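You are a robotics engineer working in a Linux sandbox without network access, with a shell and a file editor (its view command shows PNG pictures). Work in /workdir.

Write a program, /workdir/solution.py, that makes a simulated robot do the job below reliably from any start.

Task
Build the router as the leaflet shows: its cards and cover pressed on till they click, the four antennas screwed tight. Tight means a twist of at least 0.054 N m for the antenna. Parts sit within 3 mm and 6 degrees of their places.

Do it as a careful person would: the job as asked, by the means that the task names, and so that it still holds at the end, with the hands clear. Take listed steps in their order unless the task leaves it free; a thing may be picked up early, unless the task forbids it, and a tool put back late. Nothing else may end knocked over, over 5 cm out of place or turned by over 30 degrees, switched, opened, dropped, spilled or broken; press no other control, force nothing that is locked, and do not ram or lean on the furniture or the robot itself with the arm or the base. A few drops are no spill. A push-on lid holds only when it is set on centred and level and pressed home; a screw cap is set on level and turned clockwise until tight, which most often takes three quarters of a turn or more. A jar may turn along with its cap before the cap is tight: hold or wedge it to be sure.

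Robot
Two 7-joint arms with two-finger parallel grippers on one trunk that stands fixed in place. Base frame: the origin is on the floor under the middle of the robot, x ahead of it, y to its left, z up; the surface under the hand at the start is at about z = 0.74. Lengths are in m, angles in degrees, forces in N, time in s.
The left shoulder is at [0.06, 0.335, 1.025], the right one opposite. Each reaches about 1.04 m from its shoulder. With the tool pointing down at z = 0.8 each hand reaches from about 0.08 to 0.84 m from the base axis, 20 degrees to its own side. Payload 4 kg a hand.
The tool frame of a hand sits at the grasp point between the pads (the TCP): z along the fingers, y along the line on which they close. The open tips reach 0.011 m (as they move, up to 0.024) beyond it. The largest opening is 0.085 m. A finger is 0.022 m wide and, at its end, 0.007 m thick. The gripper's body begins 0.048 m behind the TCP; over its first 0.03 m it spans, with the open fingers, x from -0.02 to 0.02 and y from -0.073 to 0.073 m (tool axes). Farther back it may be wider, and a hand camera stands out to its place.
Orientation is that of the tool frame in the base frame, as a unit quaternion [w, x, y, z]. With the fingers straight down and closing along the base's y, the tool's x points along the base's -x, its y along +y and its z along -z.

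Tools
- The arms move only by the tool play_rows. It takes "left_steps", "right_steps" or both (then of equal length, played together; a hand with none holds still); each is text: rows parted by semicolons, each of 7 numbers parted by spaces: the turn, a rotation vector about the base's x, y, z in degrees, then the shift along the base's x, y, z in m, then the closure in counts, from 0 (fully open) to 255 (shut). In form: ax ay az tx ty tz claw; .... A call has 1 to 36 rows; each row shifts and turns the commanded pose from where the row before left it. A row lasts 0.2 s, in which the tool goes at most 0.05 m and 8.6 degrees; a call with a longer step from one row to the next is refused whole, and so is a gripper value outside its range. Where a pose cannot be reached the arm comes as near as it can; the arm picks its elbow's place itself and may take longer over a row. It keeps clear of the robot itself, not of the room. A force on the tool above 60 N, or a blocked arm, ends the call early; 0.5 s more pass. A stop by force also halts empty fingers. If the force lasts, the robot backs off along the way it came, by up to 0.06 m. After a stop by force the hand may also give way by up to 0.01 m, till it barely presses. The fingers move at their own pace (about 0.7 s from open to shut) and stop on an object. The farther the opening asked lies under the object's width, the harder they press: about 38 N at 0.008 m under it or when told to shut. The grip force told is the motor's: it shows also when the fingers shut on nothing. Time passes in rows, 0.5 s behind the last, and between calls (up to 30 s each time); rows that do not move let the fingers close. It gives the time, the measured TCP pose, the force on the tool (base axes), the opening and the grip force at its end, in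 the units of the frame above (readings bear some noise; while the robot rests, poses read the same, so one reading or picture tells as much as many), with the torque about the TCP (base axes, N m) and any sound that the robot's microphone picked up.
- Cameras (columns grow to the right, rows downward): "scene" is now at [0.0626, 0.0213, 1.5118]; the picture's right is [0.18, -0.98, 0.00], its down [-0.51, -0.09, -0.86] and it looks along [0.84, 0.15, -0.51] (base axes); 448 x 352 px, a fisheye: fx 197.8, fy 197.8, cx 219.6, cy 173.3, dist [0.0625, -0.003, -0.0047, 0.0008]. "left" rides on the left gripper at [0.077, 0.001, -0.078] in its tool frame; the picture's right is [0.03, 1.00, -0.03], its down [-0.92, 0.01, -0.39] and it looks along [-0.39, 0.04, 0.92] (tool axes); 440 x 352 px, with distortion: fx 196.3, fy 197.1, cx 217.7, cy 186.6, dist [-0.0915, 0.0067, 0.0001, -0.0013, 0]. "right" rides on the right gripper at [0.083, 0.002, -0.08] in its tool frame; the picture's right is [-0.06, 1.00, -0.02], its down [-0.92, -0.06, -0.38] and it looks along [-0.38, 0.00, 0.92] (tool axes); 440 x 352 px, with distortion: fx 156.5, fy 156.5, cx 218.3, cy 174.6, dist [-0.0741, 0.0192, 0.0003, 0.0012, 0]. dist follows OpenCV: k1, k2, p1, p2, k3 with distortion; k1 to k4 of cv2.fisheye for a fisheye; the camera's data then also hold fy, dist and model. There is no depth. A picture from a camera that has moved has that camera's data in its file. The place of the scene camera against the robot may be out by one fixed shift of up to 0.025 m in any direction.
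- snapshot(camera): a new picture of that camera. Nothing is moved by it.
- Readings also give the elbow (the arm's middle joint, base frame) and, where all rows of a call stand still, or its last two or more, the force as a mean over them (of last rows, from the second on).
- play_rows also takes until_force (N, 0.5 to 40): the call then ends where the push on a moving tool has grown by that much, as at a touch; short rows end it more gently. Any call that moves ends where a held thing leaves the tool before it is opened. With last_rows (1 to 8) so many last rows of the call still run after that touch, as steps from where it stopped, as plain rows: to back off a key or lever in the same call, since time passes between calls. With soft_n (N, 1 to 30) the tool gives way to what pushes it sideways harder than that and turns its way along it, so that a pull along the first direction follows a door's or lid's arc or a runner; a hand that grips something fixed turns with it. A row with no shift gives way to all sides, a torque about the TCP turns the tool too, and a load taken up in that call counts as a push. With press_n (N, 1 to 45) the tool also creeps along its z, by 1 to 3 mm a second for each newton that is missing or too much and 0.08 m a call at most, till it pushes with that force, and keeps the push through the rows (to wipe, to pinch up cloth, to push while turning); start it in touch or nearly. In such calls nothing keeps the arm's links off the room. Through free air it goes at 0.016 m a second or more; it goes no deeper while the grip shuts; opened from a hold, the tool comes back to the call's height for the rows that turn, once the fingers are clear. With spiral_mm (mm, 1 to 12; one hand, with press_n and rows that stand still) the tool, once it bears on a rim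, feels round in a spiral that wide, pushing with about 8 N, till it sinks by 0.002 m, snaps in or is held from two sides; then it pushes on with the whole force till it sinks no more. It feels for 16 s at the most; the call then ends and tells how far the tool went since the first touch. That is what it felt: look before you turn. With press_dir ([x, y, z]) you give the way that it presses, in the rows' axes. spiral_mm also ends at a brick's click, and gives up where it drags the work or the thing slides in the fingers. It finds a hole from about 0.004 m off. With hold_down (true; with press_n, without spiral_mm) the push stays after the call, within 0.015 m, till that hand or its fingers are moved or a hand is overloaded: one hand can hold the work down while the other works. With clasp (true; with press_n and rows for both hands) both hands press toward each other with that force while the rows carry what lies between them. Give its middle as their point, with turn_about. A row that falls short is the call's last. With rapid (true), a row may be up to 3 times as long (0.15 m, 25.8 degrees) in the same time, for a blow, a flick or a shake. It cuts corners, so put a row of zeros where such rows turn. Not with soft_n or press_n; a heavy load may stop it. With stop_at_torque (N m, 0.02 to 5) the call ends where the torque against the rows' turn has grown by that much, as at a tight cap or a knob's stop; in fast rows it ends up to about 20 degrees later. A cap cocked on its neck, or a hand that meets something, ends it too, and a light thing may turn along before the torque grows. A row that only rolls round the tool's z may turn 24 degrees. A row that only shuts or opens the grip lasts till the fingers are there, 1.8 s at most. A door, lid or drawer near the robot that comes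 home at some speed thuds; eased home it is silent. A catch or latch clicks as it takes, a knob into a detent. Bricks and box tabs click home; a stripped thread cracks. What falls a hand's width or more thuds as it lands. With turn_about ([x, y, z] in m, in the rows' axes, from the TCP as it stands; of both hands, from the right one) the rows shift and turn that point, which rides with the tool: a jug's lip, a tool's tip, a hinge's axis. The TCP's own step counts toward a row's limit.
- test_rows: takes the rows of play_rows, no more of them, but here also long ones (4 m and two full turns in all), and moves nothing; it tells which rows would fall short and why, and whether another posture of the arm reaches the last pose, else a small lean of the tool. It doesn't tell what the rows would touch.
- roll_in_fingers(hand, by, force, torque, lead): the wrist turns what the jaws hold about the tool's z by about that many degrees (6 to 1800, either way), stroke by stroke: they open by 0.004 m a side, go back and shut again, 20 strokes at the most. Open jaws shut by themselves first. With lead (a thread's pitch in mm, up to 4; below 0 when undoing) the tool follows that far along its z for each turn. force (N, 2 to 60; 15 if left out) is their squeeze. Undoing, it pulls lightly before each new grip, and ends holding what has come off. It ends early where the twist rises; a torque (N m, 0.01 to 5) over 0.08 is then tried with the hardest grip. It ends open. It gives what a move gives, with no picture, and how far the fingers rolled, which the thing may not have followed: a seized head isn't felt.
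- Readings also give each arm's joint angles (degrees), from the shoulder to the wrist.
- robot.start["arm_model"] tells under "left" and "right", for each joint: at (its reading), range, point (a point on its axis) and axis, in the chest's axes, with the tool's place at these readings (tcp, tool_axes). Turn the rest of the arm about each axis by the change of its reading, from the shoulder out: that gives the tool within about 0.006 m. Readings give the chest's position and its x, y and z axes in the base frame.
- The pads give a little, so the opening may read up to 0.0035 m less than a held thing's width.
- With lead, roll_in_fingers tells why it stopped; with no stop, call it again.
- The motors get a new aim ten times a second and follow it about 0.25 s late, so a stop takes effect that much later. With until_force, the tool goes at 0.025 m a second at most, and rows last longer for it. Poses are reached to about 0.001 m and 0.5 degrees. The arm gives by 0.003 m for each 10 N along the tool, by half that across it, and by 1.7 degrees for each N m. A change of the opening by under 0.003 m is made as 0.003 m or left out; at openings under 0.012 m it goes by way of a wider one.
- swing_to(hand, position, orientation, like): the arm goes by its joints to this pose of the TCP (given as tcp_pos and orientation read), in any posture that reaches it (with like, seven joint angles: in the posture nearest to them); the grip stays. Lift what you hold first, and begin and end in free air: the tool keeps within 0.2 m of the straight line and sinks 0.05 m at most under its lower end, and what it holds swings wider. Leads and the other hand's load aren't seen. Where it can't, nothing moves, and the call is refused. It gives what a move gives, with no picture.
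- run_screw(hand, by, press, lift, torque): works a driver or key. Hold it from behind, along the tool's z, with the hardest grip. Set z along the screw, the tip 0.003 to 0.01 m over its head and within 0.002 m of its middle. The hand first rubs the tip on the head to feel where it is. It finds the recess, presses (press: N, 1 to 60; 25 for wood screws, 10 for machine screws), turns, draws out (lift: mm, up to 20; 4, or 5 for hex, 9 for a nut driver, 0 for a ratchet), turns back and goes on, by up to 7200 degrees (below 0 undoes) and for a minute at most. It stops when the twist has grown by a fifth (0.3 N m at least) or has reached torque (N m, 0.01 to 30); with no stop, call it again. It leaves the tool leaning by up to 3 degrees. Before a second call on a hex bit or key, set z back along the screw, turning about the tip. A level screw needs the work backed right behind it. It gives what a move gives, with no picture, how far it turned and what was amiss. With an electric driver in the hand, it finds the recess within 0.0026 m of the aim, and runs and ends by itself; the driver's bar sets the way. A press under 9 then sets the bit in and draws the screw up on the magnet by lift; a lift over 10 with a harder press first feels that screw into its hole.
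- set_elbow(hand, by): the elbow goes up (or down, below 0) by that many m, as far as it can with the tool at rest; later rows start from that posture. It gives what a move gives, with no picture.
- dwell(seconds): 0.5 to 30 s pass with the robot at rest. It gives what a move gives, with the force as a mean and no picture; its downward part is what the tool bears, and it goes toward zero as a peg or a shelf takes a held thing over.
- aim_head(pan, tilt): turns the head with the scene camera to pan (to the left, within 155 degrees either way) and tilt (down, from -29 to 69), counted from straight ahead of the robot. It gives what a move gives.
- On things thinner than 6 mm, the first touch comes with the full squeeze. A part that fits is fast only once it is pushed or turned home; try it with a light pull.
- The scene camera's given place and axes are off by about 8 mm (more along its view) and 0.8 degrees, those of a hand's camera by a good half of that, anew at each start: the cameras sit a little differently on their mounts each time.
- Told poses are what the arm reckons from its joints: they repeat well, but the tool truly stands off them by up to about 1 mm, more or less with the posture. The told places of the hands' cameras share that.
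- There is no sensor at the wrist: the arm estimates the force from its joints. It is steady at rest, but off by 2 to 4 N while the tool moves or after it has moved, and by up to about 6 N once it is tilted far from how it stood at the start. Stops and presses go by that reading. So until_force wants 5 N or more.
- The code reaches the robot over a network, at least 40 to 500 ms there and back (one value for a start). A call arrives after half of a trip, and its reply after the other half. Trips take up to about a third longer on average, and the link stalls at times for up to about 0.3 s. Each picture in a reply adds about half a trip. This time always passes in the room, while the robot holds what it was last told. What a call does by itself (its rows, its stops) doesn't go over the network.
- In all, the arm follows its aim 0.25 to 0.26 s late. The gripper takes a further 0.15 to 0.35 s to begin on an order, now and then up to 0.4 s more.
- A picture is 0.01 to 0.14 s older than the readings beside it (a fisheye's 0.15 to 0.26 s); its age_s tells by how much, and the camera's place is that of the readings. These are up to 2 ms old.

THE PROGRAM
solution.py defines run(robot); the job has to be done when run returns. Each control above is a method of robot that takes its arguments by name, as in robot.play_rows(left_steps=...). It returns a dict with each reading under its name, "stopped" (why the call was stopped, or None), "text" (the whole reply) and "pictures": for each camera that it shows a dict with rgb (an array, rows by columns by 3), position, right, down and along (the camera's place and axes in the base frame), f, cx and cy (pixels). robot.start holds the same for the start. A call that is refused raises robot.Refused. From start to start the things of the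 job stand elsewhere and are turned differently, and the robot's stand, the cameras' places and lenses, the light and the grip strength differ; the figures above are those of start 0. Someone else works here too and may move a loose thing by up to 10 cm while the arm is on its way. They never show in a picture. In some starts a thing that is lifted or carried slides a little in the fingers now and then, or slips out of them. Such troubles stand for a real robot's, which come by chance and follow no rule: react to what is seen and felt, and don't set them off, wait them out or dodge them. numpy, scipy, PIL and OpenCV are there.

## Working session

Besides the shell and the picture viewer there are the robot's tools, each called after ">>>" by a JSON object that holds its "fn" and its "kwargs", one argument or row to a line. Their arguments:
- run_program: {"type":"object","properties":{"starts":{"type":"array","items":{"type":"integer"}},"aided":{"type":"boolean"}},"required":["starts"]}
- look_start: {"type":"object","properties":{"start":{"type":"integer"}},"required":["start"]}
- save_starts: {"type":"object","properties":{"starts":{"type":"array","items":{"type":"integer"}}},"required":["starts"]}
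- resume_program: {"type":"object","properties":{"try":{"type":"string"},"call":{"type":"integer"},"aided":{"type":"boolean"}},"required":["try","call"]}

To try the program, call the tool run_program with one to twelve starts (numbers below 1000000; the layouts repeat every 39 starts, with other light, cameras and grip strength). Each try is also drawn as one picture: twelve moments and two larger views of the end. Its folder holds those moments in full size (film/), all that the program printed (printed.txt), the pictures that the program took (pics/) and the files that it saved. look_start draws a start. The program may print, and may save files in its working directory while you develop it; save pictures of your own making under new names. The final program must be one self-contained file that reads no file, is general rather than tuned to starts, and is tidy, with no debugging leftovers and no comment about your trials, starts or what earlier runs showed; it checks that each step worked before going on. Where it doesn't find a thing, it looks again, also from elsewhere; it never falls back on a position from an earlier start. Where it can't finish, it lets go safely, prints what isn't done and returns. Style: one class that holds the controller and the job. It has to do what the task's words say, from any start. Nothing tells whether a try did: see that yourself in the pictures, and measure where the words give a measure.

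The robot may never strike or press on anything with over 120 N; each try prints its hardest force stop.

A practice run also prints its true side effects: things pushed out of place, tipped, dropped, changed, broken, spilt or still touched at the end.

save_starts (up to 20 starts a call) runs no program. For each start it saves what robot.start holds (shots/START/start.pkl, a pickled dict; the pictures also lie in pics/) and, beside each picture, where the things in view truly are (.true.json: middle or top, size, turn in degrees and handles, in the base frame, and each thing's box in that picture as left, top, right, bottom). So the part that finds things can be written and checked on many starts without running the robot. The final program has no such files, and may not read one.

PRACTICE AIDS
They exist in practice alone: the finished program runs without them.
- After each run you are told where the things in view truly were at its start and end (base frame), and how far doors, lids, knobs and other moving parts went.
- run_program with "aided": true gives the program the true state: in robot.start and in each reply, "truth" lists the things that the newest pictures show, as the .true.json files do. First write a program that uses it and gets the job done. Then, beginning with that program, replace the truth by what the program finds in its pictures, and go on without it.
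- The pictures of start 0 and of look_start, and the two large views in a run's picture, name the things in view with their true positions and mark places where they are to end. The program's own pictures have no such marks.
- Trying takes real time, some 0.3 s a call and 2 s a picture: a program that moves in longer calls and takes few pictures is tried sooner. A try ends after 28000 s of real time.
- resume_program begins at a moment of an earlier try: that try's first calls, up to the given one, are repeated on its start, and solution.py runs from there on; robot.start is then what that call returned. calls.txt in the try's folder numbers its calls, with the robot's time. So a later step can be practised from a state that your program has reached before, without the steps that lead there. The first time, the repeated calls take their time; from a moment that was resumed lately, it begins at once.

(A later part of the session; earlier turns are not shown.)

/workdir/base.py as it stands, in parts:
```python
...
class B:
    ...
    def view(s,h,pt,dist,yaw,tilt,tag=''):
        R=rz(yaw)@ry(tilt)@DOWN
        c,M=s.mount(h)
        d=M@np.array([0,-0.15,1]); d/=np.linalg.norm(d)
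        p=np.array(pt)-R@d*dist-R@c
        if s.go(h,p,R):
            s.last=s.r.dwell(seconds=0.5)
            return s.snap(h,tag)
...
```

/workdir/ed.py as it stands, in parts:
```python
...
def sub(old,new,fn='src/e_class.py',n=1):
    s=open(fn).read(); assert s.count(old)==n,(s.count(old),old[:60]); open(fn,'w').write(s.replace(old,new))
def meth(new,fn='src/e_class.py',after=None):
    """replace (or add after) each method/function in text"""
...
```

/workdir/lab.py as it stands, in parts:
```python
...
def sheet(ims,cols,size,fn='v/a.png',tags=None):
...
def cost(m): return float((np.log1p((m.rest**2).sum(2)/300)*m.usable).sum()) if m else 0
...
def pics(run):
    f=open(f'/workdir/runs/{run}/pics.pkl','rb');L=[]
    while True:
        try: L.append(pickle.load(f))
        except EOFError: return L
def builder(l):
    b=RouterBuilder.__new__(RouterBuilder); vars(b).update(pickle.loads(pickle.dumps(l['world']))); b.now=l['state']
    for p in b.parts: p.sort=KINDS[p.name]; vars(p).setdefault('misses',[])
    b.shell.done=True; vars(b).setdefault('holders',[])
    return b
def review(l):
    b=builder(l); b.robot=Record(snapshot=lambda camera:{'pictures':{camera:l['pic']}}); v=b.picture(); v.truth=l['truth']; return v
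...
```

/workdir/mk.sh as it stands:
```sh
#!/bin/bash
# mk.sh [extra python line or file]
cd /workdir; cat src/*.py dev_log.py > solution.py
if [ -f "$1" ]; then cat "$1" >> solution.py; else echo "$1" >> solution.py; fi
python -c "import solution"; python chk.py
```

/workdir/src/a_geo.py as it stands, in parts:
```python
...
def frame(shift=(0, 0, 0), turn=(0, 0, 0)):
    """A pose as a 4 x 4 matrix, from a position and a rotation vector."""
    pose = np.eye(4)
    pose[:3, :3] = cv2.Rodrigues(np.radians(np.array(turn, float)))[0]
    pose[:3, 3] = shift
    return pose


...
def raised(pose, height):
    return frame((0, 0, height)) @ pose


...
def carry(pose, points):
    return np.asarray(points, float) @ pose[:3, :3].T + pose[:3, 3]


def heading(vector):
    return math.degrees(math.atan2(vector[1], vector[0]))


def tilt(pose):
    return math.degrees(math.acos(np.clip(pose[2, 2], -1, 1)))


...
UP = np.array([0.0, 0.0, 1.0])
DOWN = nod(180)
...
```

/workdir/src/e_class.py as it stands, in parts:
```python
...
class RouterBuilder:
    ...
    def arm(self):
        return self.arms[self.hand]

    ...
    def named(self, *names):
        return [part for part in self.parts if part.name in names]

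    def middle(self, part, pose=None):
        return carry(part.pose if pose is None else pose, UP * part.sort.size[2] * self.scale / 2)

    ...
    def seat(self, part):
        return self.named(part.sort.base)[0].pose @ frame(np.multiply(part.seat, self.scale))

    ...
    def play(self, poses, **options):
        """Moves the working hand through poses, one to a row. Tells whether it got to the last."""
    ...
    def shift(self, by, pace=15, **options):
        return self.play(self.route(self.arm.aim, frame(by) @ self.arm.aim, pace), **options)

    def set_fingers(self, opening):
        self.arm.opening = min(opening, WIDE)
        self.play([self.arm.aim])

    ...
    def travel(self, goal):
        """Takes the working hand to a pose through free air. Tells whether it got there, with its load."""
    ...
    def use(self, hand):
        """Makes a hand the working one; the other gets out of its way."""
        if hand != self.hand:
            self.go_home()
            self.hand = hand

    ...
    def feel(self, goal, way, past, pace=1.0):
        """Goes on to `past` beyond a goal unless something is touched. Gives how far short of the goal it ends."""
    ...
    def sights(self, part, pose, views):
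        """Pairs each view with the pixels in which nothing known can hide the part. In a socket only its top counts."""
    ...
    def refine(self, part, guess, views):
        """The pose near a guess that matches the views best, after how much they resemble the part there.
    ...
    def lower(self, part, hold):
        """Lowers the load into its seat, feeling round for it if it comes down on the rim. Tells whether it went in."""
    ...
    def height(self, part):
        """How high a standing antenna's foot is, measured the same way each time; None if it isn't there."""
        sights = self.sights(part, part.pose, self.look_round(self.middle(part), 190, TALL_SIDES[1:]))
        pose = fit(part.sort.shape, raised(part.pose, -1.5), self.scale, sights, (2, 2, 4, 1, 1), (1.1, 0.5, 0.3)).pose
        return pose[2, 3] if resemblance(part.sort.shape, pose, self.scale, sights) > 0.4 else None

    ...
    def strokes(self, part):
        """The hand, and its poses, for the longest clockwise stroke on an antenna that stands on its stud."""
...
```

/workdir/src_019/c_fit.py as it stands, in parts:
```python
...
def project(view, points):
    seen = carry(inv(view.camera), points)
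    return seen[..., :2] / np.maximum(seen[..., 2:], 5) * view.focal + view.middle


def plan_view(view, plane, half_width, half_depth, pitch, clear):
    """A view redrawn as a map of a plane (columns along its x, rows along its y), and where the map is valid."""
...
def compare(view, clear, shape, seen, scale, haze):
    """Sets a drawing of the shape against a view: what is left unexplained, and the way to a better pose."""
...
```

```bash
cd /workdir && cat lg2.sh; grep -n "install\|FAILED\|DROP" runs/022_start51/moves.txt | cut -c1-120; grep -n "height\|screw\|strokes" runs/022_start51/moves.txt | cut -c1-200
```

```text
#!/bin/bash
# lg2.sh run fromPic toPic : compact log
awk -v a=$2 -v b=$3 '/^\[/{p=substr($2,2)+0; if(p>=a&&p<=b)print}' runs/$1/moves.txt | grep -v "out of reach\|pick_out\|until_force\|line_up\|check_base\|swing\|sits.*False\|refine [a-z ]* 0.[0-4]" | sed -E 's/ t[0-9]+\]//; s/  +/ /g; s/stopped in row.*F \[/F [/; s/check_load.*post/load/; s/(small heat sink|light guide|antenna) //; s/ yaw [-0-9.]+//' | awk '!/refine/||!s[$2]++' | cut -c1-${4:-120}
136:[66 p30 t130] === install cover wall 242
215:[138 p52 t319] === install antenna wall 462
224:[156 p56 t347] DROP 4 12
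486:[427 p107 t1003] === install antenna wall 1255
497:[446 p111 t1032] DROP 2 12
581:[646 p143 t1478] === install antenna wall 1794
591:[668 p147 t1514] DROP 4 12
1054:[842 p213 t2006] FAILED Traceback (most recent call last):
1055:  File "solution.py", line 1428, in _install
1058:  File "solution.py", line 1320, in install
1062:[842 p213 t2006] === install antenna wall 2421
1071:[859 p217 t2032] DROP 2 12
475:[364 p103 t839] height 20.44 [-178.0] err [ 0.2 -0.6 -1.4] yaw -4.9 tilt 0.0/0
476:[364 p103 t839] strokes right 20 10
480:[407 p105 t953] height 18.79 [138.0] err [ 0.2 -0.6  0. ] yaw -5.9 tilt 0.0/0
481:[407 p105 t953] strokes right 20 10
484:[427 p107 t1003] height 18.81 [138.0] err [ 0.2 -0.6  0. ] yaw -5.9 tilt 0.0/0
485:[427 p107 t1003] screw antenna True
561:[523 p132 t1183] height 18.33 [-38.0] err [-0.3 -0.4 -3.4] yaw 5.4 tilt 0.0/0
562:[523 p132 t1183] strokes right 18 20
565:[568 p134 t1296] height 19.05 [-84.0] err [ 0.7 -0.4  0.3] yaw 6.4 tilt 0.0/0
566:[568 p134 t1296] strokes right 18 20
569:[592 p136 t1354] height 18.86 [-84.0] err [ 0.7 -0.4  0.1] yaw 6.4 tilt 0.0/0
570:[592 p136 t1354] strokes right 18 20
573:[616 p138 t1413] height 18.87 [-84.0] err [ 0.7 -0.4  0.1] yaw 6.4 tilt 0.0/0
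574:[616 p138 t1413] strokes right 18 20
577:[640 p140 t1471] height 18.85 [-84.0] err [ 0.7 -0.4  0.1] yaw 6.4 tilt 0.0/0
578:[640 p140 t1471] screw antenna False
1125:[917 p234 t2144] height 21.77 [-61.0] err [ 0.5 -0.8 -0.1] yaw -2.6 tilt 0.0/0
1126:[917 p234 t2144] strokes left 20 20
1129:[957 p236 t2249] height 18.77 [-105.0] err [-0.5 -0.8  0. ] yaw -3.6 tilt 0.0/0
1130:[957 p236 t2249] strokes left 20 20
1133:[977 p238 t2299] height 18.66 [-105.0] err [ 0.5 -0.8 -0.1] yaw -3.6 tilt 0.0/0
1134:[977 p238 t2299] screw antenna True
```

```bash
cd /workdir && grep -n "install\|FAILED\|DROP" runs/022_start44/moves.txt | cut -c1-120; awk 'NR>=95 && NR<=260' runs/022_start44/moves.txt | grep -v "refine\|line_up\|check_base" | cut -c1-230 | head -120
```

```text
136:[66 p30 t145] === install cover wall 262
172:[102 p38 t254] === install antenna wall 383
182:[121 p42 t287] DROP 4 12
448:[343 p98 t831] FAILED Traceback (most recent call last):
449:  File "solution.py", line 1428, in _install
452:  File "solution.py", line 1320, in install
456:[343 p98 t831] === install antenna wall 1105
465:[364 p102 t868] DROP 1 4
496:[448 p116 t1098] === install antenna wall 1419
505:[466 p120 t1128] DROP 2 13
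575:[598 p143 t1467] === install antenna wall 1859
585:[620 p147 t1509] DROP 2 13
1074:[772 p210 t1968] FAILED Traceback (most recent call last):
1075:  File "solution.py", line 1428, in _install
1078:  File "solution.py", line 1320, in install
[66 p30 t145] pick_out copper heat sink 0.83
[66 p30 t145] pick_out fan 0.80
[66 p30 t145] pick_out light guide 0.86
[66 p30 t145] pick_out small heat sink 0.76
[66 p30 t145] pick_out small heat sink 0.59
[66 p30 t145] pick_out yellow card 0.69
[66 p30 t145] pick_out small heat sink 0.59
[66 p30 t145] === install cover wall 262
[72 p33 t184] pick_out cover 0.56
[72 p33 t184] sits cover False [-271.34  -92.73  -16.47] 0.0 -2.3
[72 p33 t184] plan cover right cost 0.9 w 19 open 36 lean 10 -> right cost 1.1 w 19 open 36 lean 10  True
[79 p34 t215]     play_ r {'until_force': 6}  {} F [1.2, 0.9, -0.1] M [-0.03, 0.34, 0.1] [430.8 320.7 801.2] w 0.0356 0.0
[79 p34 t215] feel [ 0.09  0.48  0.17  0.07  0.19 -0.37]
[81 p34 t218] take cover True 20.8 [ 50.  73. -45.  27.  39.  78.  25.]
[83 p35 t220] check_load [ 0.  0. -0.  0. -0. -0.] None pre err [ 0.2 -0.8 -1.2] yaw -0.2 tilt 0.1/0 post err [ 0.2 -0.8 -1.2] yaw -0.2 tilt 0.1/0
[88 p35 t231]     play_ r {'until_force': 6} stopped in row 13 (right hand): the force on the tool changed by as much as was asked; the {} F [2.2, 0.3, 0.0] M [-0.04, 0.45, 0.09] [550.4  60.  819.9] w 0.0208 39.9
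[88 p35 t231] feel [-0.03 -0.31  1.34 -0.04  0.04 -0.01]
[88 p35 t231] lower True
[96 p38 t241] sits cover True [-0.37  0.44  2.42] 0.3 0.1
[98 p38 t248]     play_ r {'until_force': 6} stopped in row 12 (right hand): the force on the tool changed by as much as was asked; the {} F [1.1, 0.5, 0.9] M [-0.02, 0.33, 0.06] [551.   62.2 827.9] w 0.0 29.5
[99 p38 t249]     play_ r {'until_force': 6} stopped in row 5 (right hand): the force on the tool changed by as much as was asked; the  {} F [1.1, 0.4, 0.7] M [-0.02, 0.35, 0.05] [551.   62.3 827.9] w 0.0 30.1
[99 p38 t249] feel [ 0.6   0.31  2.45  0.04 -0.11 -0.05]
[100 p38 t251]     play_ r {'press_n': 22, 'press_dir': [0, 0, -1]}  {} F [-4.8, -5.2, 22.1] M [-0.22, 0.58, 0.02] [551.2  62.6 827.6] w 0.0 30.4
[101 p38 t253]     play_ r {'press_n': 30, 'press_dir': [0, 0, -1]}  {'heard': 'snap'} F [-7.8, -7.5, 29.0] M [-0.25, 0.55, 0.02] [550.9  62.3 826.7] w 0.0 30.5
[102 p38 t254] press cover True
[102 p38 t254] === install antenna wall 383
[108 p41 t260] sits antenna False [-273.61  -13.21  -19.31] 0.0 -5.7
[108 p41 t260] plan antenna left cost 0.7 w 11 open 28 lean 0 -> left cost 0.7 w 11 open 28 lean 0  True
[111 p41 t270]     swing r {}  {} F [1.1, -1.2, 0.3] M [0.1, 0.19, -0.18] [ 399.8 -419.3 1049.8] w 0.0852 0.2
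[115 p42 t278]     play_ l {'until_force': 6}  {} F [1.3, 0.5, -0.4] M [-0.05, 0.24, -0.01] [592.4 253.4 887.9] w 0.0276 0.1
[115 p42 t278] feel [-0.59 -0.24 -0.65  0.01  0.11 -0.06]
[117 p42 t281] take antenna True 11.2 [ 4. 37. -7. 78.  5. 65.  4.]
[121 p42 t287] DROP 4 12
[121 p42 t287] lower False
[127 p45 t294] pick_out antenna 0.66
[133 p48 t310] pick_out antenna 0.64
[133 p48 t310] sits antenna False [-33.57 121.99 -20.85] 90.0 -6.7
[133 p48 t310] plan antenna left cost 18.4 w 11 open 28 lean 45 -> left cost 16.5 w 11 open 28 lean -45 cramped False
[138 p49 t335]     play_ l {'until_force': 6} stopped in row 16 (left hand): the force on the tool changed by as much as was asked; the  {} F [3.5, -0.3, -0.1] M [-0.12, 0.26, -0.31] [707.5 161.7 774.1] w 0.0276 0.0
[138 p49 t335] feel [-1.13  0.41 -1.09  0.01 -0.19  0.01]
[140 p49 t338] take antenna True 12.0 [-26.  69. -48.  75.  -0.  36.  81.]
[142 p49 t347]     play_ l {'until_force': 6} stopped in row 15 (left hand): the force on the tool changed by as much as was asked; the  {} F [-0.9, 0.4, 1.4] M [-0.01, -0.19, -0.4] [474.4 281.2 897.8] w 0.012 40.1
[143 p49 t348]     play_ l {'until_force': 6} stopped in row 4 (left hand): the force on the tool changed by as much as was asked; the c {} F [-1.1, 0.5, 1.2] M [-0.01, -0.2, -0.42] [474.5 281.1 897.8] w 0.012 40.4
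[143 p49 t348] feel [ 1.12 -0.51  1.93 -0.14  0.24  0.21]
[151 p52 t360] sits antenna False [-325.7  -143.94  -19.31] 0.0 0.5
[151 p52 t360] plan antenna left cost 0.4 w 11 open 28 lean 0 -> left cost 0.4 w 11 open 28 lean 0  True
[156 p53 t370]     play_ l {'until_force': 6}  {} F [1.7, 1.4, 0.5] M [-0.29, 0.39, 0.09] [457.6 291.2 888.3] w 0.0276 0.0
[156 p53 t370] feel [ 0.14 -0.52 -0.25  0.01  0.11  0.11]
[158 p53 t373] take antenna True 12.0 [-18.  24. -32. 106.  15.  54. -12.]
[160 p54 t376] check_load [-3.22 -0.    0.01 -0.    0.   -0.  ] None pre err [ 1.   1.2 -1.5] yaw 5.1 tilt 0.2/180 post err [-2.   2.5 -1.6] yaw 5.1 tilt 0.2/180
[163 p54 t383]     play_ l {'until_force': 6} stopped in row 9 (left hand): the force on the tool changed by as much as was asked; the c {} F [2.6, 0.2, 0.4] M [-0.02, 0.49, 0.08] [637.  -19.1 912.5] w 0.012 40.2
[164 p54 t385]     play_ l {'until_force': 6} stopped in row 6 (left hand): the force on the tool changed by as much as was asked; the c {} F [2.7, 0.2, 0.4] M [-0.03, 0.48, 0.09] [636.9 -19.1 912.5] w 0.012 40.2
[164 p54 t385] feel [-0.32 -0.15  4.59  0.21  0.31 -0.11]
[165 p54 t402]     play_ l {'press_n': 8, 'spiral_mm': 3, 'press_dir': [0, 0, -1]}  {'the left tool went since the first touch': [-0.0034, -0.0013, -0.0007]} F [4.4, 0.7, 6.8] M [-0.05, 0.19, -0.04] [633.6 -20.6 911.8] w 0.012 40.
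[165 p54 t402] lower False
[168 p55 t406] check_load [ 0. -0. -0.  0. -0.  0.] None pre err [-1.   1.6 -1.9] yaw -2.2 tilt 0.2/179 post err [-1.   1.6 -1.9] yaw -2.2 tilt 0.2/179
[172 p55 t415]     play_ l {'until_force': 6} stopped in row 10 (left hand): the force on the tool changed by as much as was asked; the  {} F [1.3, 1.9, 0.8] M [-0.32, 0.29, 0.12] [638.5 -19.  911.8] w 0.012 39.7
[173 p55 t416]     play_ l {'until_force': 6} stopped in row 6 (left hand): the force on the tool changed by as much as was asked; the c {} F [1.5, 1.9, 0.5] M [-0.29, 0.29, 0.13] [638.5 -19.  911.8] w 0.012 40.0
[173 p55 t416] feel [ 0.29 -0.09  3.89 -0.07  0.13  0.03]
[174 p55 t434]     play_ l {'press_n': 8, 'spiral_mm': 3, 'press_dir': [0, 0, -1]}  {'the left tool went since the first touch': [-0.0033, -0.0014, -0.0006]} F [2.8, 3.2, 9.7] M [-0.4, 0.06, -0.04] [635.2 -20.2 911.1] w 0.012 39.9
```

```bash
cd /workdir && cat t14.py; cat t36.py; sed -n 552,562p runs/022_start51/moves.txt | cut -c1-200
```

```text
# t14.py run:pic:x,y,z(shell frame):half ...  crops around a place in the shell
from lab import *
ims=[];tags=[];C={}
for a in sys.argv[1:]:
    r,ps,pt,h=a.split(':'); L=C[r]=C.get(r) or pics(r)
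    for n in map(int,ps.split(',')):
        b=builder(L[n]); v=review(L[n]); w=pt[0]=='w'; P=np.array(pt.strip('w').split(','),float); P=P if w else carry(b.shell.pose@b.zoom,P)
        c=project(v,P); k=int(float(h)*v.focal/carry(inv(v.camera),P)[2])
        im=cv2.getRectSubPix(v.rgb,(2*k,2*k),tuple(c)); ims.append(im/np.percentile(im,98)*240); tags.append(r[-7:]+' %d'%n)
sheet(ims,4,(380,380),'v/a.png',tags)
# t36.py run:pic:name  list leads and refinements
from lab import *
for a in sys.argv[1:]:
    run,n,name=a.split(':'); n=int(n); L=pics(run); b=builder(L[n+2]); p=[p for p in b.parts if name in p.name and p.seat and not p.done][0]
    T=[t for l in L[n:n+3] for t in l['truth'] if t['name']==TN[p.name] and all(q is p or q.pose is None or norm(b.middle(q)-np.array(t['centre'])*1000)>8 for q in b.named(p.name))]
    c=np.array(T[0]['centre'])*1000; views=[review(l) for l in L[n:n+3]]; point=b.middle(p)
    ld=b.leads(p,point,views,4); b.leads=lambda *a:ld
    print(a,'leads',' '.join('%.2f*%.1f e%.0f t%.0f|'%(s,b.trust(p,q),norm(b.middle(p,q)-c),tilt(q)) for s,q in sorted(ld,key=lambda l:-l[0]) if norm(b.middle(p,q)-c)<25))
    rf=b.refine
    def f(p,g,v):
        s,q=rf(p,g,v); print('   %.2f e%.0f t%.0f > %.2f (%.2f) e%.0f t%.0f'%([l[0] for l in ld if l[1] is g][0],norm(b.middle(p,g)-c),tilt(g),s,b.trust(p,q),norm(b.middle(p,q)-c),tilt(q))); return s,q
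    b.refine=f; b.pick_out(p,[(point,views)],4)
[508 p127 t1150] line_up [-0.02 -0.23  0.25 -0.13  0.01 -0.13]
[509 p127 t1153]     play_ l {'until_force': 6} stopped in row 11 (left hand): the force on the tool changed by as much as was asked; the  {} F [1.5, 0.8, -0.3] M [-0.08, 0.26, 0.22] [714.4 -24.7 910.
[510 p127 t1155]     play_ l {'until_force': 6} stopped in row 8 (left hand): the force on the tool changed by as much as was asked; the c {} F [1.4, 0.7, -0.2] M [-0.04, 0.23, 0.23] [714.4 -24.7 910.
[510 p127 t1155] feel [-0.12 -0.43  3.24 -0.13  0.01 -0.13]
[511 p127 t1168]     play_ l {'press_n': 8, 'spiral_mm': 3, 'press_dir': [0, 0, -1]} stopped in row 3 (left hand): it sank and bears again, or is held from two sides; the comm {'the left tool went sin
[511 p127 t1168] lower True
[519 p130 t1176] refine antenna 0.80 3 [716. -27. 769.] err [-0.3 -0.4 -2.8] yaw 5.4 tilt 0.3/0
[519 p130 t1176] check_base [ 0.08 -0.82 -0.07] err [ 0.5  0.7 -2.1] yaw -0.5 tilt 0.0/0
[519 p130 t1176] sits antenna True [ 0.44 -1.12 -1.79] 0.3 0.9
[523 p132 t1183] height 18.33 [-38.0] err [-0.3 -0.4 -3.4] yaw 5.4 tilt 0.0/0
[523 p132 t1183] strokes right 18 20
```

```bash
cd /workdir && python t14.py 022_start51:127,128,129,130:w716,-27,900:25 022_start51:127,128,129,130:w716,-27,775:25; cat lab.py | head -60
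```

```text
import os
os.environ['OMP_NUM_THREADS']=os.environ['OPENBLAS_NUM_THREADS']='1'
import pickle,glob,time,sys
for _f in sorted(glob.glob('/workdir/src/*.py')): exec(compile(open(_f).read(),_f,'exec'))
cv2.setNumThreads(1)
np.set_printoptions(suppress=True,linewidth=220,precision=2)
STARTS=list(range(13))+[14]
def load(s): return pickle.load(open(glob.glob(f'/workdir/runs/01[01]_start{s}/log.pkl')[0],'rb'))
def toolpose(st,h):
    w,x,y,z=st[h+'_orientation']; return frame(np.array(st[h+'_tcp_pos'])*1000,Rotation.from_quat([x,y,z,w]).as_rotvec(degrees=True))
def mkview(l,mount=np.eye(4),soft=0.7,mask=True):
    v=straighten(l['pic']); h=l['cam']; v.camera=v.told@mount; v.softness=soft; v.tool=toolpose(l['state'],h); v.hand=h
    v.opening=max(0,l['state'][h+'_gripper_width']*1000); v.truth=l['truth']; v.tag=l['tag']
    if mask: v.clear&=1-cv2.dilate(shadow(v,v.tool@gripper(v.opening)[:-1]),np.ones((3,3)))
    return v
def tpose(t): return frame(np.array(t['centre'])*1000-[0,0,t['size'][2]*500])@spin(t['yaw'])
def alltruth(L,name): return [t for l in L for t in l['truth'] or [] if name in t['name']]
def tscale(L):
    a=b=0
    for n,sz in (('teal',(880,340)),('shell',(250,160)),('cover',(250,136))):
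        for t in alltruth(L,n)[:1]:
            a+=np.dot(sz,t['size'][:2])*1000;b+=np.dot(sz,sz)
    return a/b
def save(fn,im): cv2.imwrite(fn,np.clip(im,0,255).astype(np.uint8)[:,:,::-1])
def sheet(ims,cols,size,fn='v/a.png',tags=None):
    out=[]
    for i,im in enumerate(ims):
        k=min(size[0]/im.shape[1],size[1]/im.shape[0]); im=cv2.resize(np.float32(im),(int(im.shape[1]*k),int(im.shape[0]*k)),interpolation=cv2.INTER_CUBIC if k>1 else cv2.INTER_AREA)
        z=np.zeros((size[1]+2,size[0]+2,3),np.uint8); z[:im.shape[0],:im.shape[1]]=np.clip(im if im.ndim==3 else im[...,None],0,255)
        if tags: cv2.putText(z,str(tags[i]),(2,13),0,0.45,(0,0,0),3);cv2.putText(z,str(tags[i]),(2,13),0,0.45,(255,255,0),1)
        out.append(z)
    while len(out)%cols: out.append(out[0]*0)
    save(fn,np.vstack([np.hstack(out[i:i+cols]) for i in range(0,len(out),cols)]))
def trio(m): return np.hstack([m.rgb,(m.rgb-m.rest)*(0.5+0.5*m.usable[...,None]),128+2*m.rest*m.usable[...,None]])
def cost(m): return float((np.log1p((m.rest**2).sum(2)/300)*m.usable).sum()) if m else 0
def tune(make,p,keys,obs,steps):
    def c(p):
        m=make(p); return sum(cost(compare(v,cl,m,inv(v.camera)@P,s,0.3)) for v,cl,P,s in obs)
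    for st in steps:
        for k in keys:
            a=[c({**p,k:p[k]+i*st}) for i in (-1,0,1)]; cur=a[0]+a[2]-2*a[1]
            p[k]+=st*float(np.clip((a[0]-a[2])/2/cur,-1.5,1.5) if cur>0 else np.argmin(a)-1)
        print({k:round(p[k],1) for k in keys},round(a[1]),flush=True)
    return p
def calib(): return pickle.load(open('/workdir/cal.pkl','rb'))[0]
def target(v,name):
    T=[t for t in v.truth if name in t['name']]
    return min(T,key=lambda t:norm(project(v,np.array(t['centre'])*1000)-v.middle+[0,25])) if T else None
TN={'shell':'router shell','main board':'main board','blue card':'blue radio card','red card':'red radio card','yellow card':'yellow radio card','small heat sink':'small heat sink','copper heat sink':'copper heat sink','fan':'cooling fan','light guide':'light guide','battery':'backup battery','cover':'router cover','antenna':'antenna'}
def matcolour(v,S):
    pic,ok=plan_view(v,S@frame((0,-38,0)),390,140,6,v.clear)
    return np.median(pic[ok>0],axis=0)
def whiteratio(L,c,h):
    R=[]
    for l in L:
        if l['tag']=='cal' and l['cam']==h:
            v=mkview(l,c[h][1]); pic,ok=plan_view(v,c[h][0]@frame((0,0,18)),110,70,4,v.clear); R.append(np.percentile(pic[ok>0],75,axis=0)/matcolour(v,c[h][0]))
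    return np.median(R,axis=0)
def pics(run):
    f=open(f'/workdir/runs/{run}/pics.pkl','rb');L=[]
```

View /workdir/v/a.png

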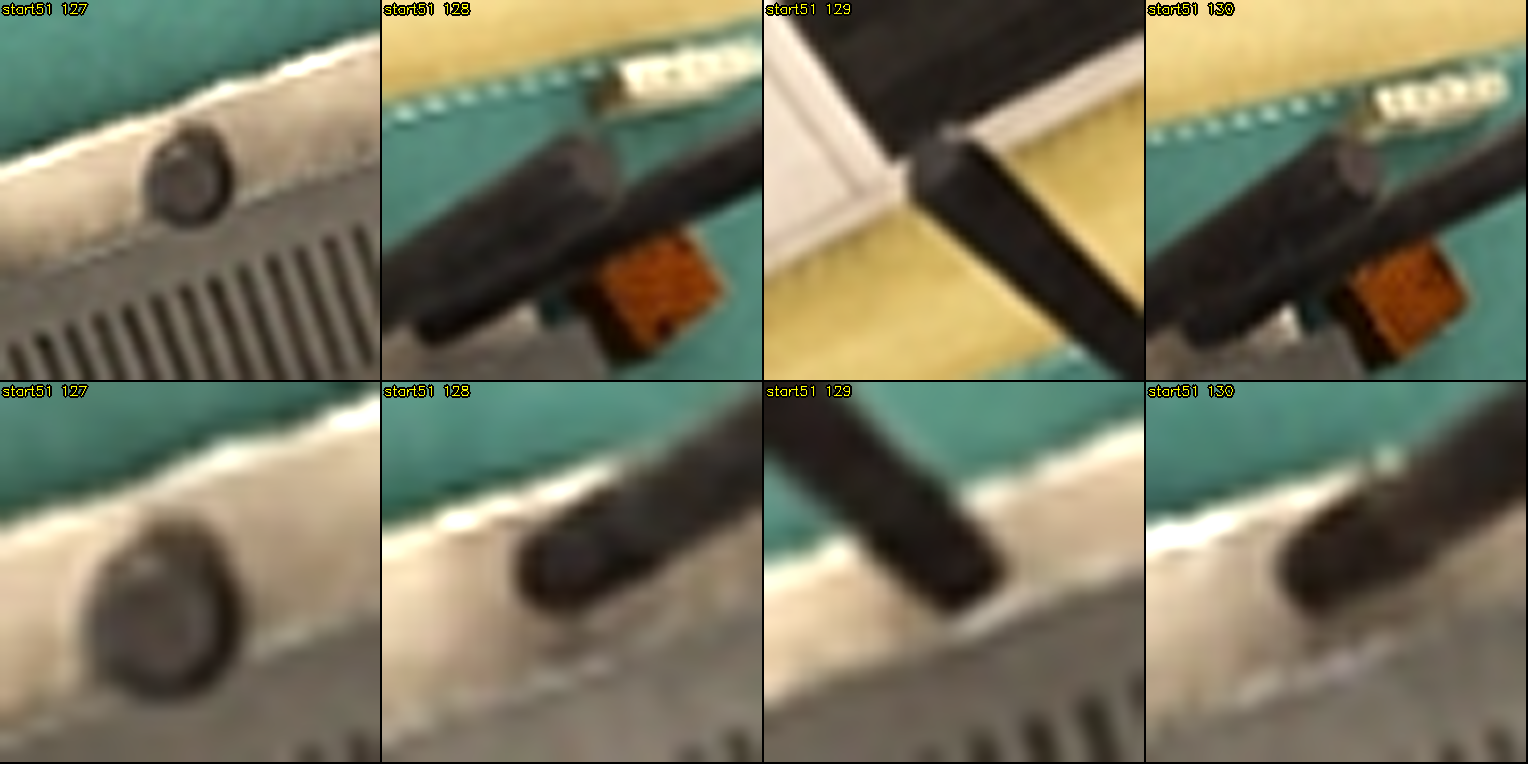

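```bash
cd /workdir && cat ed.py; sed -n 60,90p lab.py; cat > t41.py <<'E'
# end-for-end discrimination of standing antennas: run:pic (first of three views)
from lab import *
import re
for run in sys.argv[1:]:
    L=pics(run)
    for m in re.finditer(r'p(\d+) t\d+\] sits antenna False',open(f'runs/{run}/moves.txt').read()):
        n=int(m.group(1))-3
        if n+3>=len(L): continue
        b=builder(L[n+3]); p=[p for p in b.named('antenna') if p.seat and not p.done]
        if not p or p[0].pose is None: continue
        p=p[0]; T=[t for l in L[n:n+3] for t in l['truth'] if t['name']=='antenna' and norm(b.middle(p)-np.array(t['centre'])*1000)<8]
        if not T: continue
        views=[review(l) for l in L[n:n+3]]
        s1,q1=b.refine(p,p.pose,views); s2,q2=b.refine(p,q1@frame(UP*140*b.scale)@DOWN,views)
        c=[sum(cost(compare(v,cl,p.sort.shape,inv(v.camera)@q,b.scale,0.3)) for v,cl in b.sights(p,q1,views)) for q in (q1,q2)]
        t=T[0]; print(run,n,'tilt %.0f true %s yaw %s'%(tilt(q1),t.get('tilt'),t['yaw']),'head %.0f'%heading(q1[:,2]),'%.3f %.3f'%(s1,s2),np.round(c),{k:v for k,v in t.items() if k not in('name','centre','size','yaw','tilt','box')})
E
python t41.py 022_start44 022_start56 | cut -c1-200
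```

```text
import re,sys
def sub(old,new,fn='src/e_class.py',n=1):
    s=open(fn).read(); assert s.count(old)==n,(s.count(old),old[:60]); open(fn,'w').write(s.replace(old,new))
def meth(new,fn='src/e_class.py',after=None):
    """replace (or add after) each method/function in text"""
    s=open(fn).read(); new=new.strip('\n'); ind=re.match(' *',new).group()
    for part in re.split(r'\n\n+(?=%sdef )'%ind,new):
        name=re.match(r' *def (\w+)',part).group(1)
        def find(name): return re.search(r'^%sdef %s\(.*?(?=\n\n+%s\S|\n\n\n|\n*\Z)'%(ind,name,ind),s,re.S|re.M)
        m=find(name)
        if m: s=s[:m.start()]+part+s[m.end():]
        else: m=find(after); s=s[:m.end()]+('\n\n' if ind else '\n\n\n')+part+s[m.end():]
        after=name
    open(fn,'w').write(s)
def drop(name,fn='src/e_class.py',ind='    '):
    s=open(fn).read(); m=re.search(r'\n\n+%sdef %s\(.*?(?=\n\n+%s\S|\n\n\n|\n*\Z)'%(ind,name,ind),s,re.S); open(fn,'w').write(s[:m.start()]+s[m.end():])
    f=open(f'/workdir/runs/{run}/pics.pkl','rb');L=[]
    while True:
        try: L.append(pickle.load(f))
        except EOFError: return L
def builder(l):
    b=RouterBuilder.__new__(RouterBuilder); vars(b).update(pickle.loads(pickle.dumps(l['world']))); b.now=l['state']
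    for p in b.parts: p.sort=KINDS[p.name]; vars(p).setdefault('misses',[])
    b.shell.done=True; vars(b).setdefault('holders',[])
    return b
def review(l):
    b=builder(l); b.robot=Record(snapshot=lambda camera:{'pictures':{camera:l['pic']}}); v=b.picture(); v.truth=l['truth']; return v
def near(l,name,pose):
    T=[t for t in l['truth'] if t['name']==TN[name]]
    return min(T,key=lambda t:norm(np.array(t['centre'])*1000-pose[:3,3])) if T else None
import re
def refines(run,nv=3):
    L=pics(run)
    for line in open(f'/workdir/runs/{run}/moves.txt'):
        m=re.match(r'\[\d+ p(\d+) t\d+\] refine ([a-z ]+) ([\d.]+) %d \[(.*?)\]'%nv,line)
        if m:
            n=int(m[1]); b=builder(L[n-1]); pos=np.array(m[4].split(),float)
            ps=[p for p in b.named(m[2]) if p.pose is not None]
            if ps: yield n,b,min(ps,key=lambda p:norm(p.pose[:3,3]-pos)),[review(l) for l in L[n-nv:n]],L[n-1]
def seated(run,nv=2):
    L=pics(run)
    for line in open(f'/workdir/runs/{run}/moves.txt'):
        m=re.match(r'\[\d+ p(\d+) t\d+\] sits ([a-z ]+) (True|False) \[(.*?)\]',line)
        if m and norm(np.array(m[4].split(),float))<20:
            n=int(m[1]); b=builder(L[n-1]); p=[p for p in b.named(m[2]) if p.seat and not p.done][0]
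            yield n,b,p,[review(l) for l in L[n-nv:n]],L[n-1]
022_start44 38 tilt 0 true 0 yaw -84.0 head -64 0.745 0.774 [4304. 4897.] {'foot_top_z': [0.757, 0.888]}
022_start44 45 tilt 90 true 90 yaw -163.0 head 107 0.641 0.641 [9643. 9585.] {'foot_top_z': [0.747, 0.764]}
022_start44 49 tilt 0 true 180 yaw -89.0 head -4 0.825 0.879 [ 881. 1065.] {'foot_top_z': [0.757, 0.888]}
022_start44 58 tilt 90 true 90 yaw -161.0 head 109 0.690 0.669 [10021. 10131.] {'foot_top_z': [0.747, 0.764]}
022_start44 62 tilt 0 true 1 yaw -70.0 head -26 0.821 0.796 [ 824. 1170.] {'foot_top_z': [0.757, 0.888]}
022_start44 69 tilt 91 true 90 yaw 70.0 head -21 0.802 0.767 [2371. 2475.] {'foot_top_z': [0.754, 0.772]}
022_start44 73 tilt 90 true 90 yaw 6.0 head -84 0.705 0.683 [1924. 1964.] {'foot_top_z': [0.754, 0.772]}
022_start44 77 tilt 0 true 0 yaw 168.0 head -16 0.542 0.555 [690. 940.] {'foot_top_z': [0.757, 0.888]}
022_start44 87 tilt 94 true 94 yaw -91.0 head -37 0.691 0.660 [5401. 5425.] {'foot_top_z': [0.748, 0.771]}
022_start44 94 tilt 90 true 90 yaw -165.0 head -75 0.720 0.693 [1998. 2057.] {'foot_top_z': [0.754, 0.772]}
022_start44 98 tilt 0 true 0 yaw -103.0 head -32 0.798 0.848 [3179. 3264.] {'foot_top_z': [0.757, 0.888]}
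022_start44 102 tilt 0 true 0 yaw -100.0 head 166 0.800 0.774 [1613. 1938.] {'foot_top_z': [0.757, 0.888]}
022_start44 116 tilt 0 true 0 yaw -26.0 head -123 0.853 0.883 [2492. 2721.] {'foot_top_z': [0.757, 0.888]}
022_start44 123 tilt 90 true 90 yaw 176.0 head -94 0.725 0.707 [1858. 1964.] {'foot_top_z': [0.754, 0.771]}
022_start44 127 tilt 0 true 0 yaw 115.0 head -84 0.859 0.819 [ 764. 1123.] {'foot_top_z': [0.757, 0.888]}
022_start44 143 tilt 0 true 0 yaw -54.0 head 179 0.792 0.763 [1550. 1833.] {'foot_top_z': [0.757, 0.888]}
022_start56 38 tilt 0 true 0 yaw -96.0 head -107 0.781 0.807 [2843. 3085.] {'foot_top_z': [0.738, 0.874]}
022_start56 45 tilt 90 true 90 yaw 85.0 head -4 0.647 0.587 [2196. 2425.] {'foot_top_z': [0.736, 0.753]}
022_start56 49 tilt 0 true 1 yaw 67.0 head -112 0.840 0.830 [ 967. 1397.] {'foot_top_z': [0.738, 0.874]}
022_start56 63 tilt 0 true 0 yaw 24.0 head -134 0.803 0.827 [3017. 3160.] {'foot_top_z': [0.738, 0.874]}
022_start56 67 tilt 0 true 0 yaw 28.0 head -125 0.816 0.830 [2870. 3164.] {'foot_top_z': [0.738, 0.874]}
022_start56 81 tilt 0 true 0 yaw 12.0 head -115 0.857 0.870 [2082. 2235.] {'foot_top_z': [0.738, 0.874]}
022_start56 91 tilt 106 true 73 yaw 15.0 head 69 0.492 0.497 [1094. 1115.] {'foot_top_z': [0.747, 0.804]}
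022_start56 98 tilt 90 true 90 yaw -24.0 head -114 0.519 0.512 [2218. 2254.] {'foot_top_z': [0.736, 0.753]}
022_start56 105 tilt 90 true 90 yaw 157.0 head -113 0.535 0.521 [2175. 2159.] {'foot_top_z': [0.738, 0.751]}
022_start56 109 tilt 0 true 0 yaw 164.0 head -157 0.852 0.826 [ 823. 1318.] {'foot_top_z': [0.738, 0.874]}
022_start56 123 tilt 0 true 0 yaw 41.0 head -138 0.822 0.823 [1834. 2282.] {'foot_top_z': [0.738, 0.874]}
022_start56 133 tilt 90 true 90 yaw 170.0 head -100 0.517 0.490 [2200. 2267.] {'foot_top_z': [0.736, 0.753]}
022_start56 137 tilt 0 true 0 yaw 150.0 head -152 0.849 0.809 [ 859. 1296.] {'foot_top_z': [0.738, 0.874]}
```

```bash
cd /workdir && grep "p65 .*refine antenna" runs/022_start44/moves.txt | head -1 | cut -c1-120; python - <<'E'
from lab import *
L=pics('022_start44'); ims=[]
for n in (49,62):
    b=builder(L[n+3]); p=[p for p in b.named('antenna') if p.seat and not p.done][0]
    for k,z in ((0,133),(1,125),(2,125),(3,125),(2,10)):
        v=review(L[n+k]); P=carry(p.pose,(0,0,z)); c=project(v,P); r=int(22*v.focal/carry(inv(v.camera),P)[2])
        im=cv2.getRectSubPix(v.rgb,(2*r,2*r),tuple(c)); ims.append((np.maximum(im,0)/np.percentile(im,98))**0.7*240)
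sheet(ims,5,(280,280),'v/a.png')
E
```

```text
[205 p65 t494] refine antenna 0.83 3 [458. 294. 756.] err [ 1.   0.5 -0.6] yaw 0.9 tilt 0.0/1
```

View /workdir/v/a.png

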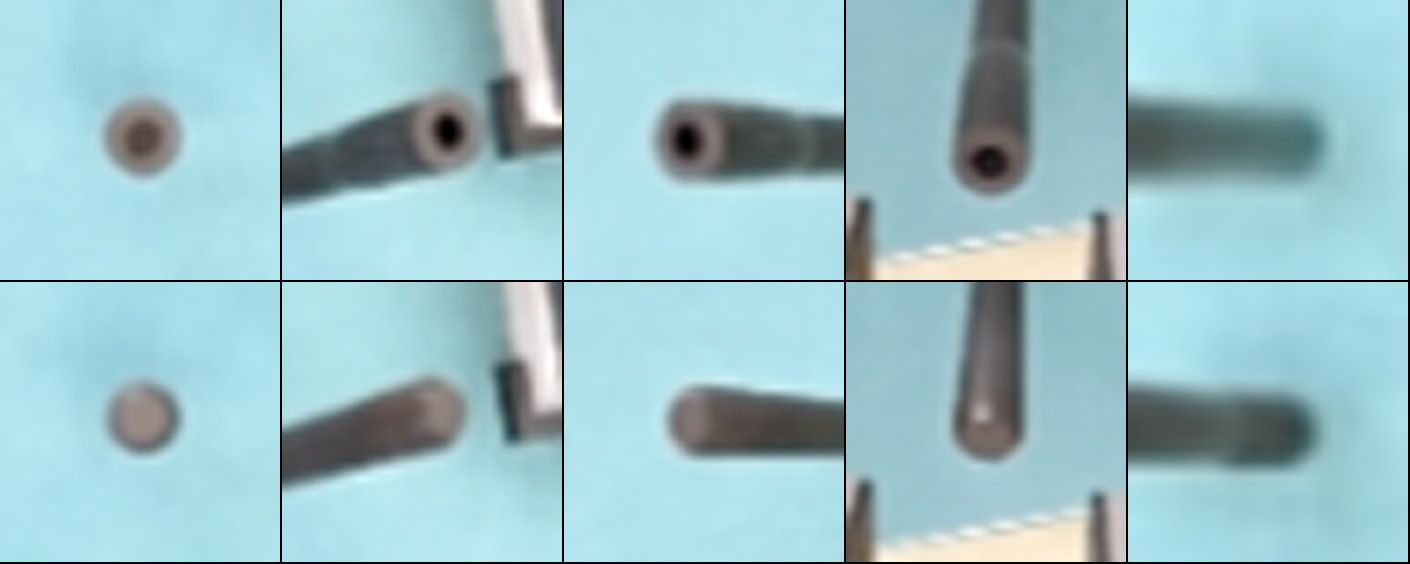

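```bash
cd /workdir && python - <<'E'
from ed import *
meth('''
    def examine(self, part, guess, views):
        """Refines a guess. An antenna that lies is also tried end for end; one that stands upside down shows its bore."""
        score, pose = self.refine(part, guess, views)
        if part.name != "antenna":
            return score, pose
        flipped = pose @ frame(UP * part.sort.size[2] * self.scale) @ DOWN
        upright, upended = sorted((pose, flipped), key=tilt)
        if tilt(upright) > 50:
            return max((score, pose), self.refine(part, flipped, views), key=lambda item: item[0])
        end = np.mean([plan_view(view, upended, 4, 4, 4, view.clear)[0] for view in views], axis=(0, 3)).ravel()
        return score, upended if part.tries and end[4] < 0.6 * np.median(end[1::2]) else upright

    def turn(self, poses, angle):
        """Turns an antenna clockwise, stroke by stroke through these poses, in a grip that slips once it is tight."""
        self.arm.opening = 26
        middle = len(poses) // 2
        reached = self.travel(raised(poses[middle], 35)) and self.feel(poses[middle], UP, 0, 4) < 4
        if reached:
            self.play(poses[middle::-1])
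            for _ in range(math.ceil(angle / 8.4 / (len(poses) - 1))):
                self.set_fingers(12 * self.scale - 3)
                self.play(poses[1:])
                self.set_fingers(22)
                self.play(poses[-2::-1])
        self.shift(UP * 35)
        return reached

    def screw(self, part):
        """Screws an antenna on till more turning takes it no lower. Tells whether it went down and came tight."""
        hand, poses = self.strokes(part)
        self.use(hand)
        heights = [self.seat(part)[2, 3], self.height(part)]
        for angle in (1200, 450, 450, 450):
            if heights[-1] and poses and self.turn(poses, angle):
                heights.append(self.height(part))
                if heights[-1] and max(heights) - heights[-1] > 1 and heights[-2] - heights[-1] < 0.4:
                    return True
        return False
''')
E
cat > t41.py <<'E'
# bore test on standing antennas
from lab import *
for run in sys.argv[1:]:
    L=pics(run); out=[]
    for m in re.finditer(r'p(\d+) t\d+\] sits antenna',open(f'runs/{run}/moves.txt').read()):
        n=int(m.group(1))-3
        if n+3>=len(L): continue
        b=builder(L[n+3]); p=[p for p in b.named('antenna') if p.seat and not p.done]
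        if not p or p[0].pose is None or 50<tilt(p[0].pose)<130: continue
        p=p[0]; T=[t for l in L[n:n+3] for t in l['truth'] if t['name']=='antenna' and norm(b.middle(p)-np.array(t['centre'])*1000)<8]
        if not T: continue
        views=[review(l) for l in L[n:n+3]]; p.tries=1
        s,q=b.examine(p,p.pose,views); up=max((q,q@frame(UP*140*b.scale)@DOWN),key=tilt)
        end=np.mean([plan_view(view, up, 4, 4, 4, view.clear)[0] for view in views], axis=(0, 3)).ravel()
        out.append('%d/%d %.2f'%(tilt(q),T[0].get('tilt',0),end[4]/np.median(end[1::2])))
    print(run,' | '.join(out))
E
for r in 022_start44 022_start56 022_start51 022_start39; do python t41.py $r & done; wait
```

```text
022_start39 0/0 0.76 | 0/0 0.65 | 0/0 0.75 | 0/0 1.36 | 0/0 1.01 | 0/0 1.11 | 0/0 1.05 | 179/0 0.56 | 179/0 0.59 | 0/0 0.92
022_start56 0/0 0.81 | 0/1 0.97 | 0/0 0.77 | 0/0 0.99 | 0/0 0.99 | 0/0 0.90 | 0/0 0.64 | 0/0 1.08 | 0/0 0.99 | 0/0 0.68 | 0/0 0.92 | 0/0 0.98
022_start44 0/0 1.06 | 179/180 0.13 | 0/1 0.89 | 0/0 1.01 | 0/0 1.33 | 0/0 1.10 | 0/0 1.13 | 0/0 0.73 | 0/0 0.87 | 0/0 1.12 | 0/0 0.76
022_start51 0/0 0.91 | 179/180 -0.05 | 0/0 0.97 | 0/0 1.17 | 0/0 0.88 | 0/0 1.09 | 0/0 1.06 | 10/0 0.99 | 0/0 0.81 | 0/0 0.64 | 0/1 1.22 | 0/0 1.22
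```

```bash
cd /workdir && python - <<'E'
from ed import *
sub("end[4] < 0.6 * np.median(end[1::2])","end[4] < 0.5 * end[1::2].min()")
E
sed -i 's/end\[4\]\/np.median(end\[1::2\])/end[4]\/end[1::2].min()/' t41.py
for r in 022_start44 022_start56 022_start51 022_start39; do python t41.py $r & done; wait; bash mk.sh "GO_ON=True"; ls runs | sed 's/.*start//' | sort -n | uniq | tr '\n' ' '
```

```text
022_start39 0/0 1.34 | 0/0 1.20 | 0/0 1.47 | 0/0 1.64 | 0/0 1.53 | 0/0 1.68 | 0/0 1.60 | 0/0 1.17 | 0/0 1.25 | 0/0 1.54
022_start56 0/0 1.16 | 0/1 1.13 | 0/0 1.07 | 0/0 1.22 | 0/0 1.27 | 0/0 1.33 | 0/0 1.09 | 0/0 1.16 | 0/0 1.34 | 0/0 1.11 | 0/0 1.09 | 0/0 1.21
022_start44 0/0 1.35 | 179/180 0.17 | 0/1 1.04 | 0/0 1.09 | 0/0 1.38 | 0/0 1.34 | 0/0 1.51 | 0/0 1.33 | 0/0 1.21 | 0/0 1.41 | 0/0 1.29
022_start51 0/0 1.51 | 179/180 -0.07 | 0/0 1.64 | 0/0 1.48 | 0/0 1.74 | 0/0 1.57 | 0/0 1.59 | 10/0 1.17 | 0/0 1.73 | 0/0 1.79 | 0/1 1.67 | 0/0 1.62
0 1 2 3 4 5 6 7 8 9 10 11 12 13 14 15 16 17 18 19 39 44 46 48 49 50 51 54 56 
```

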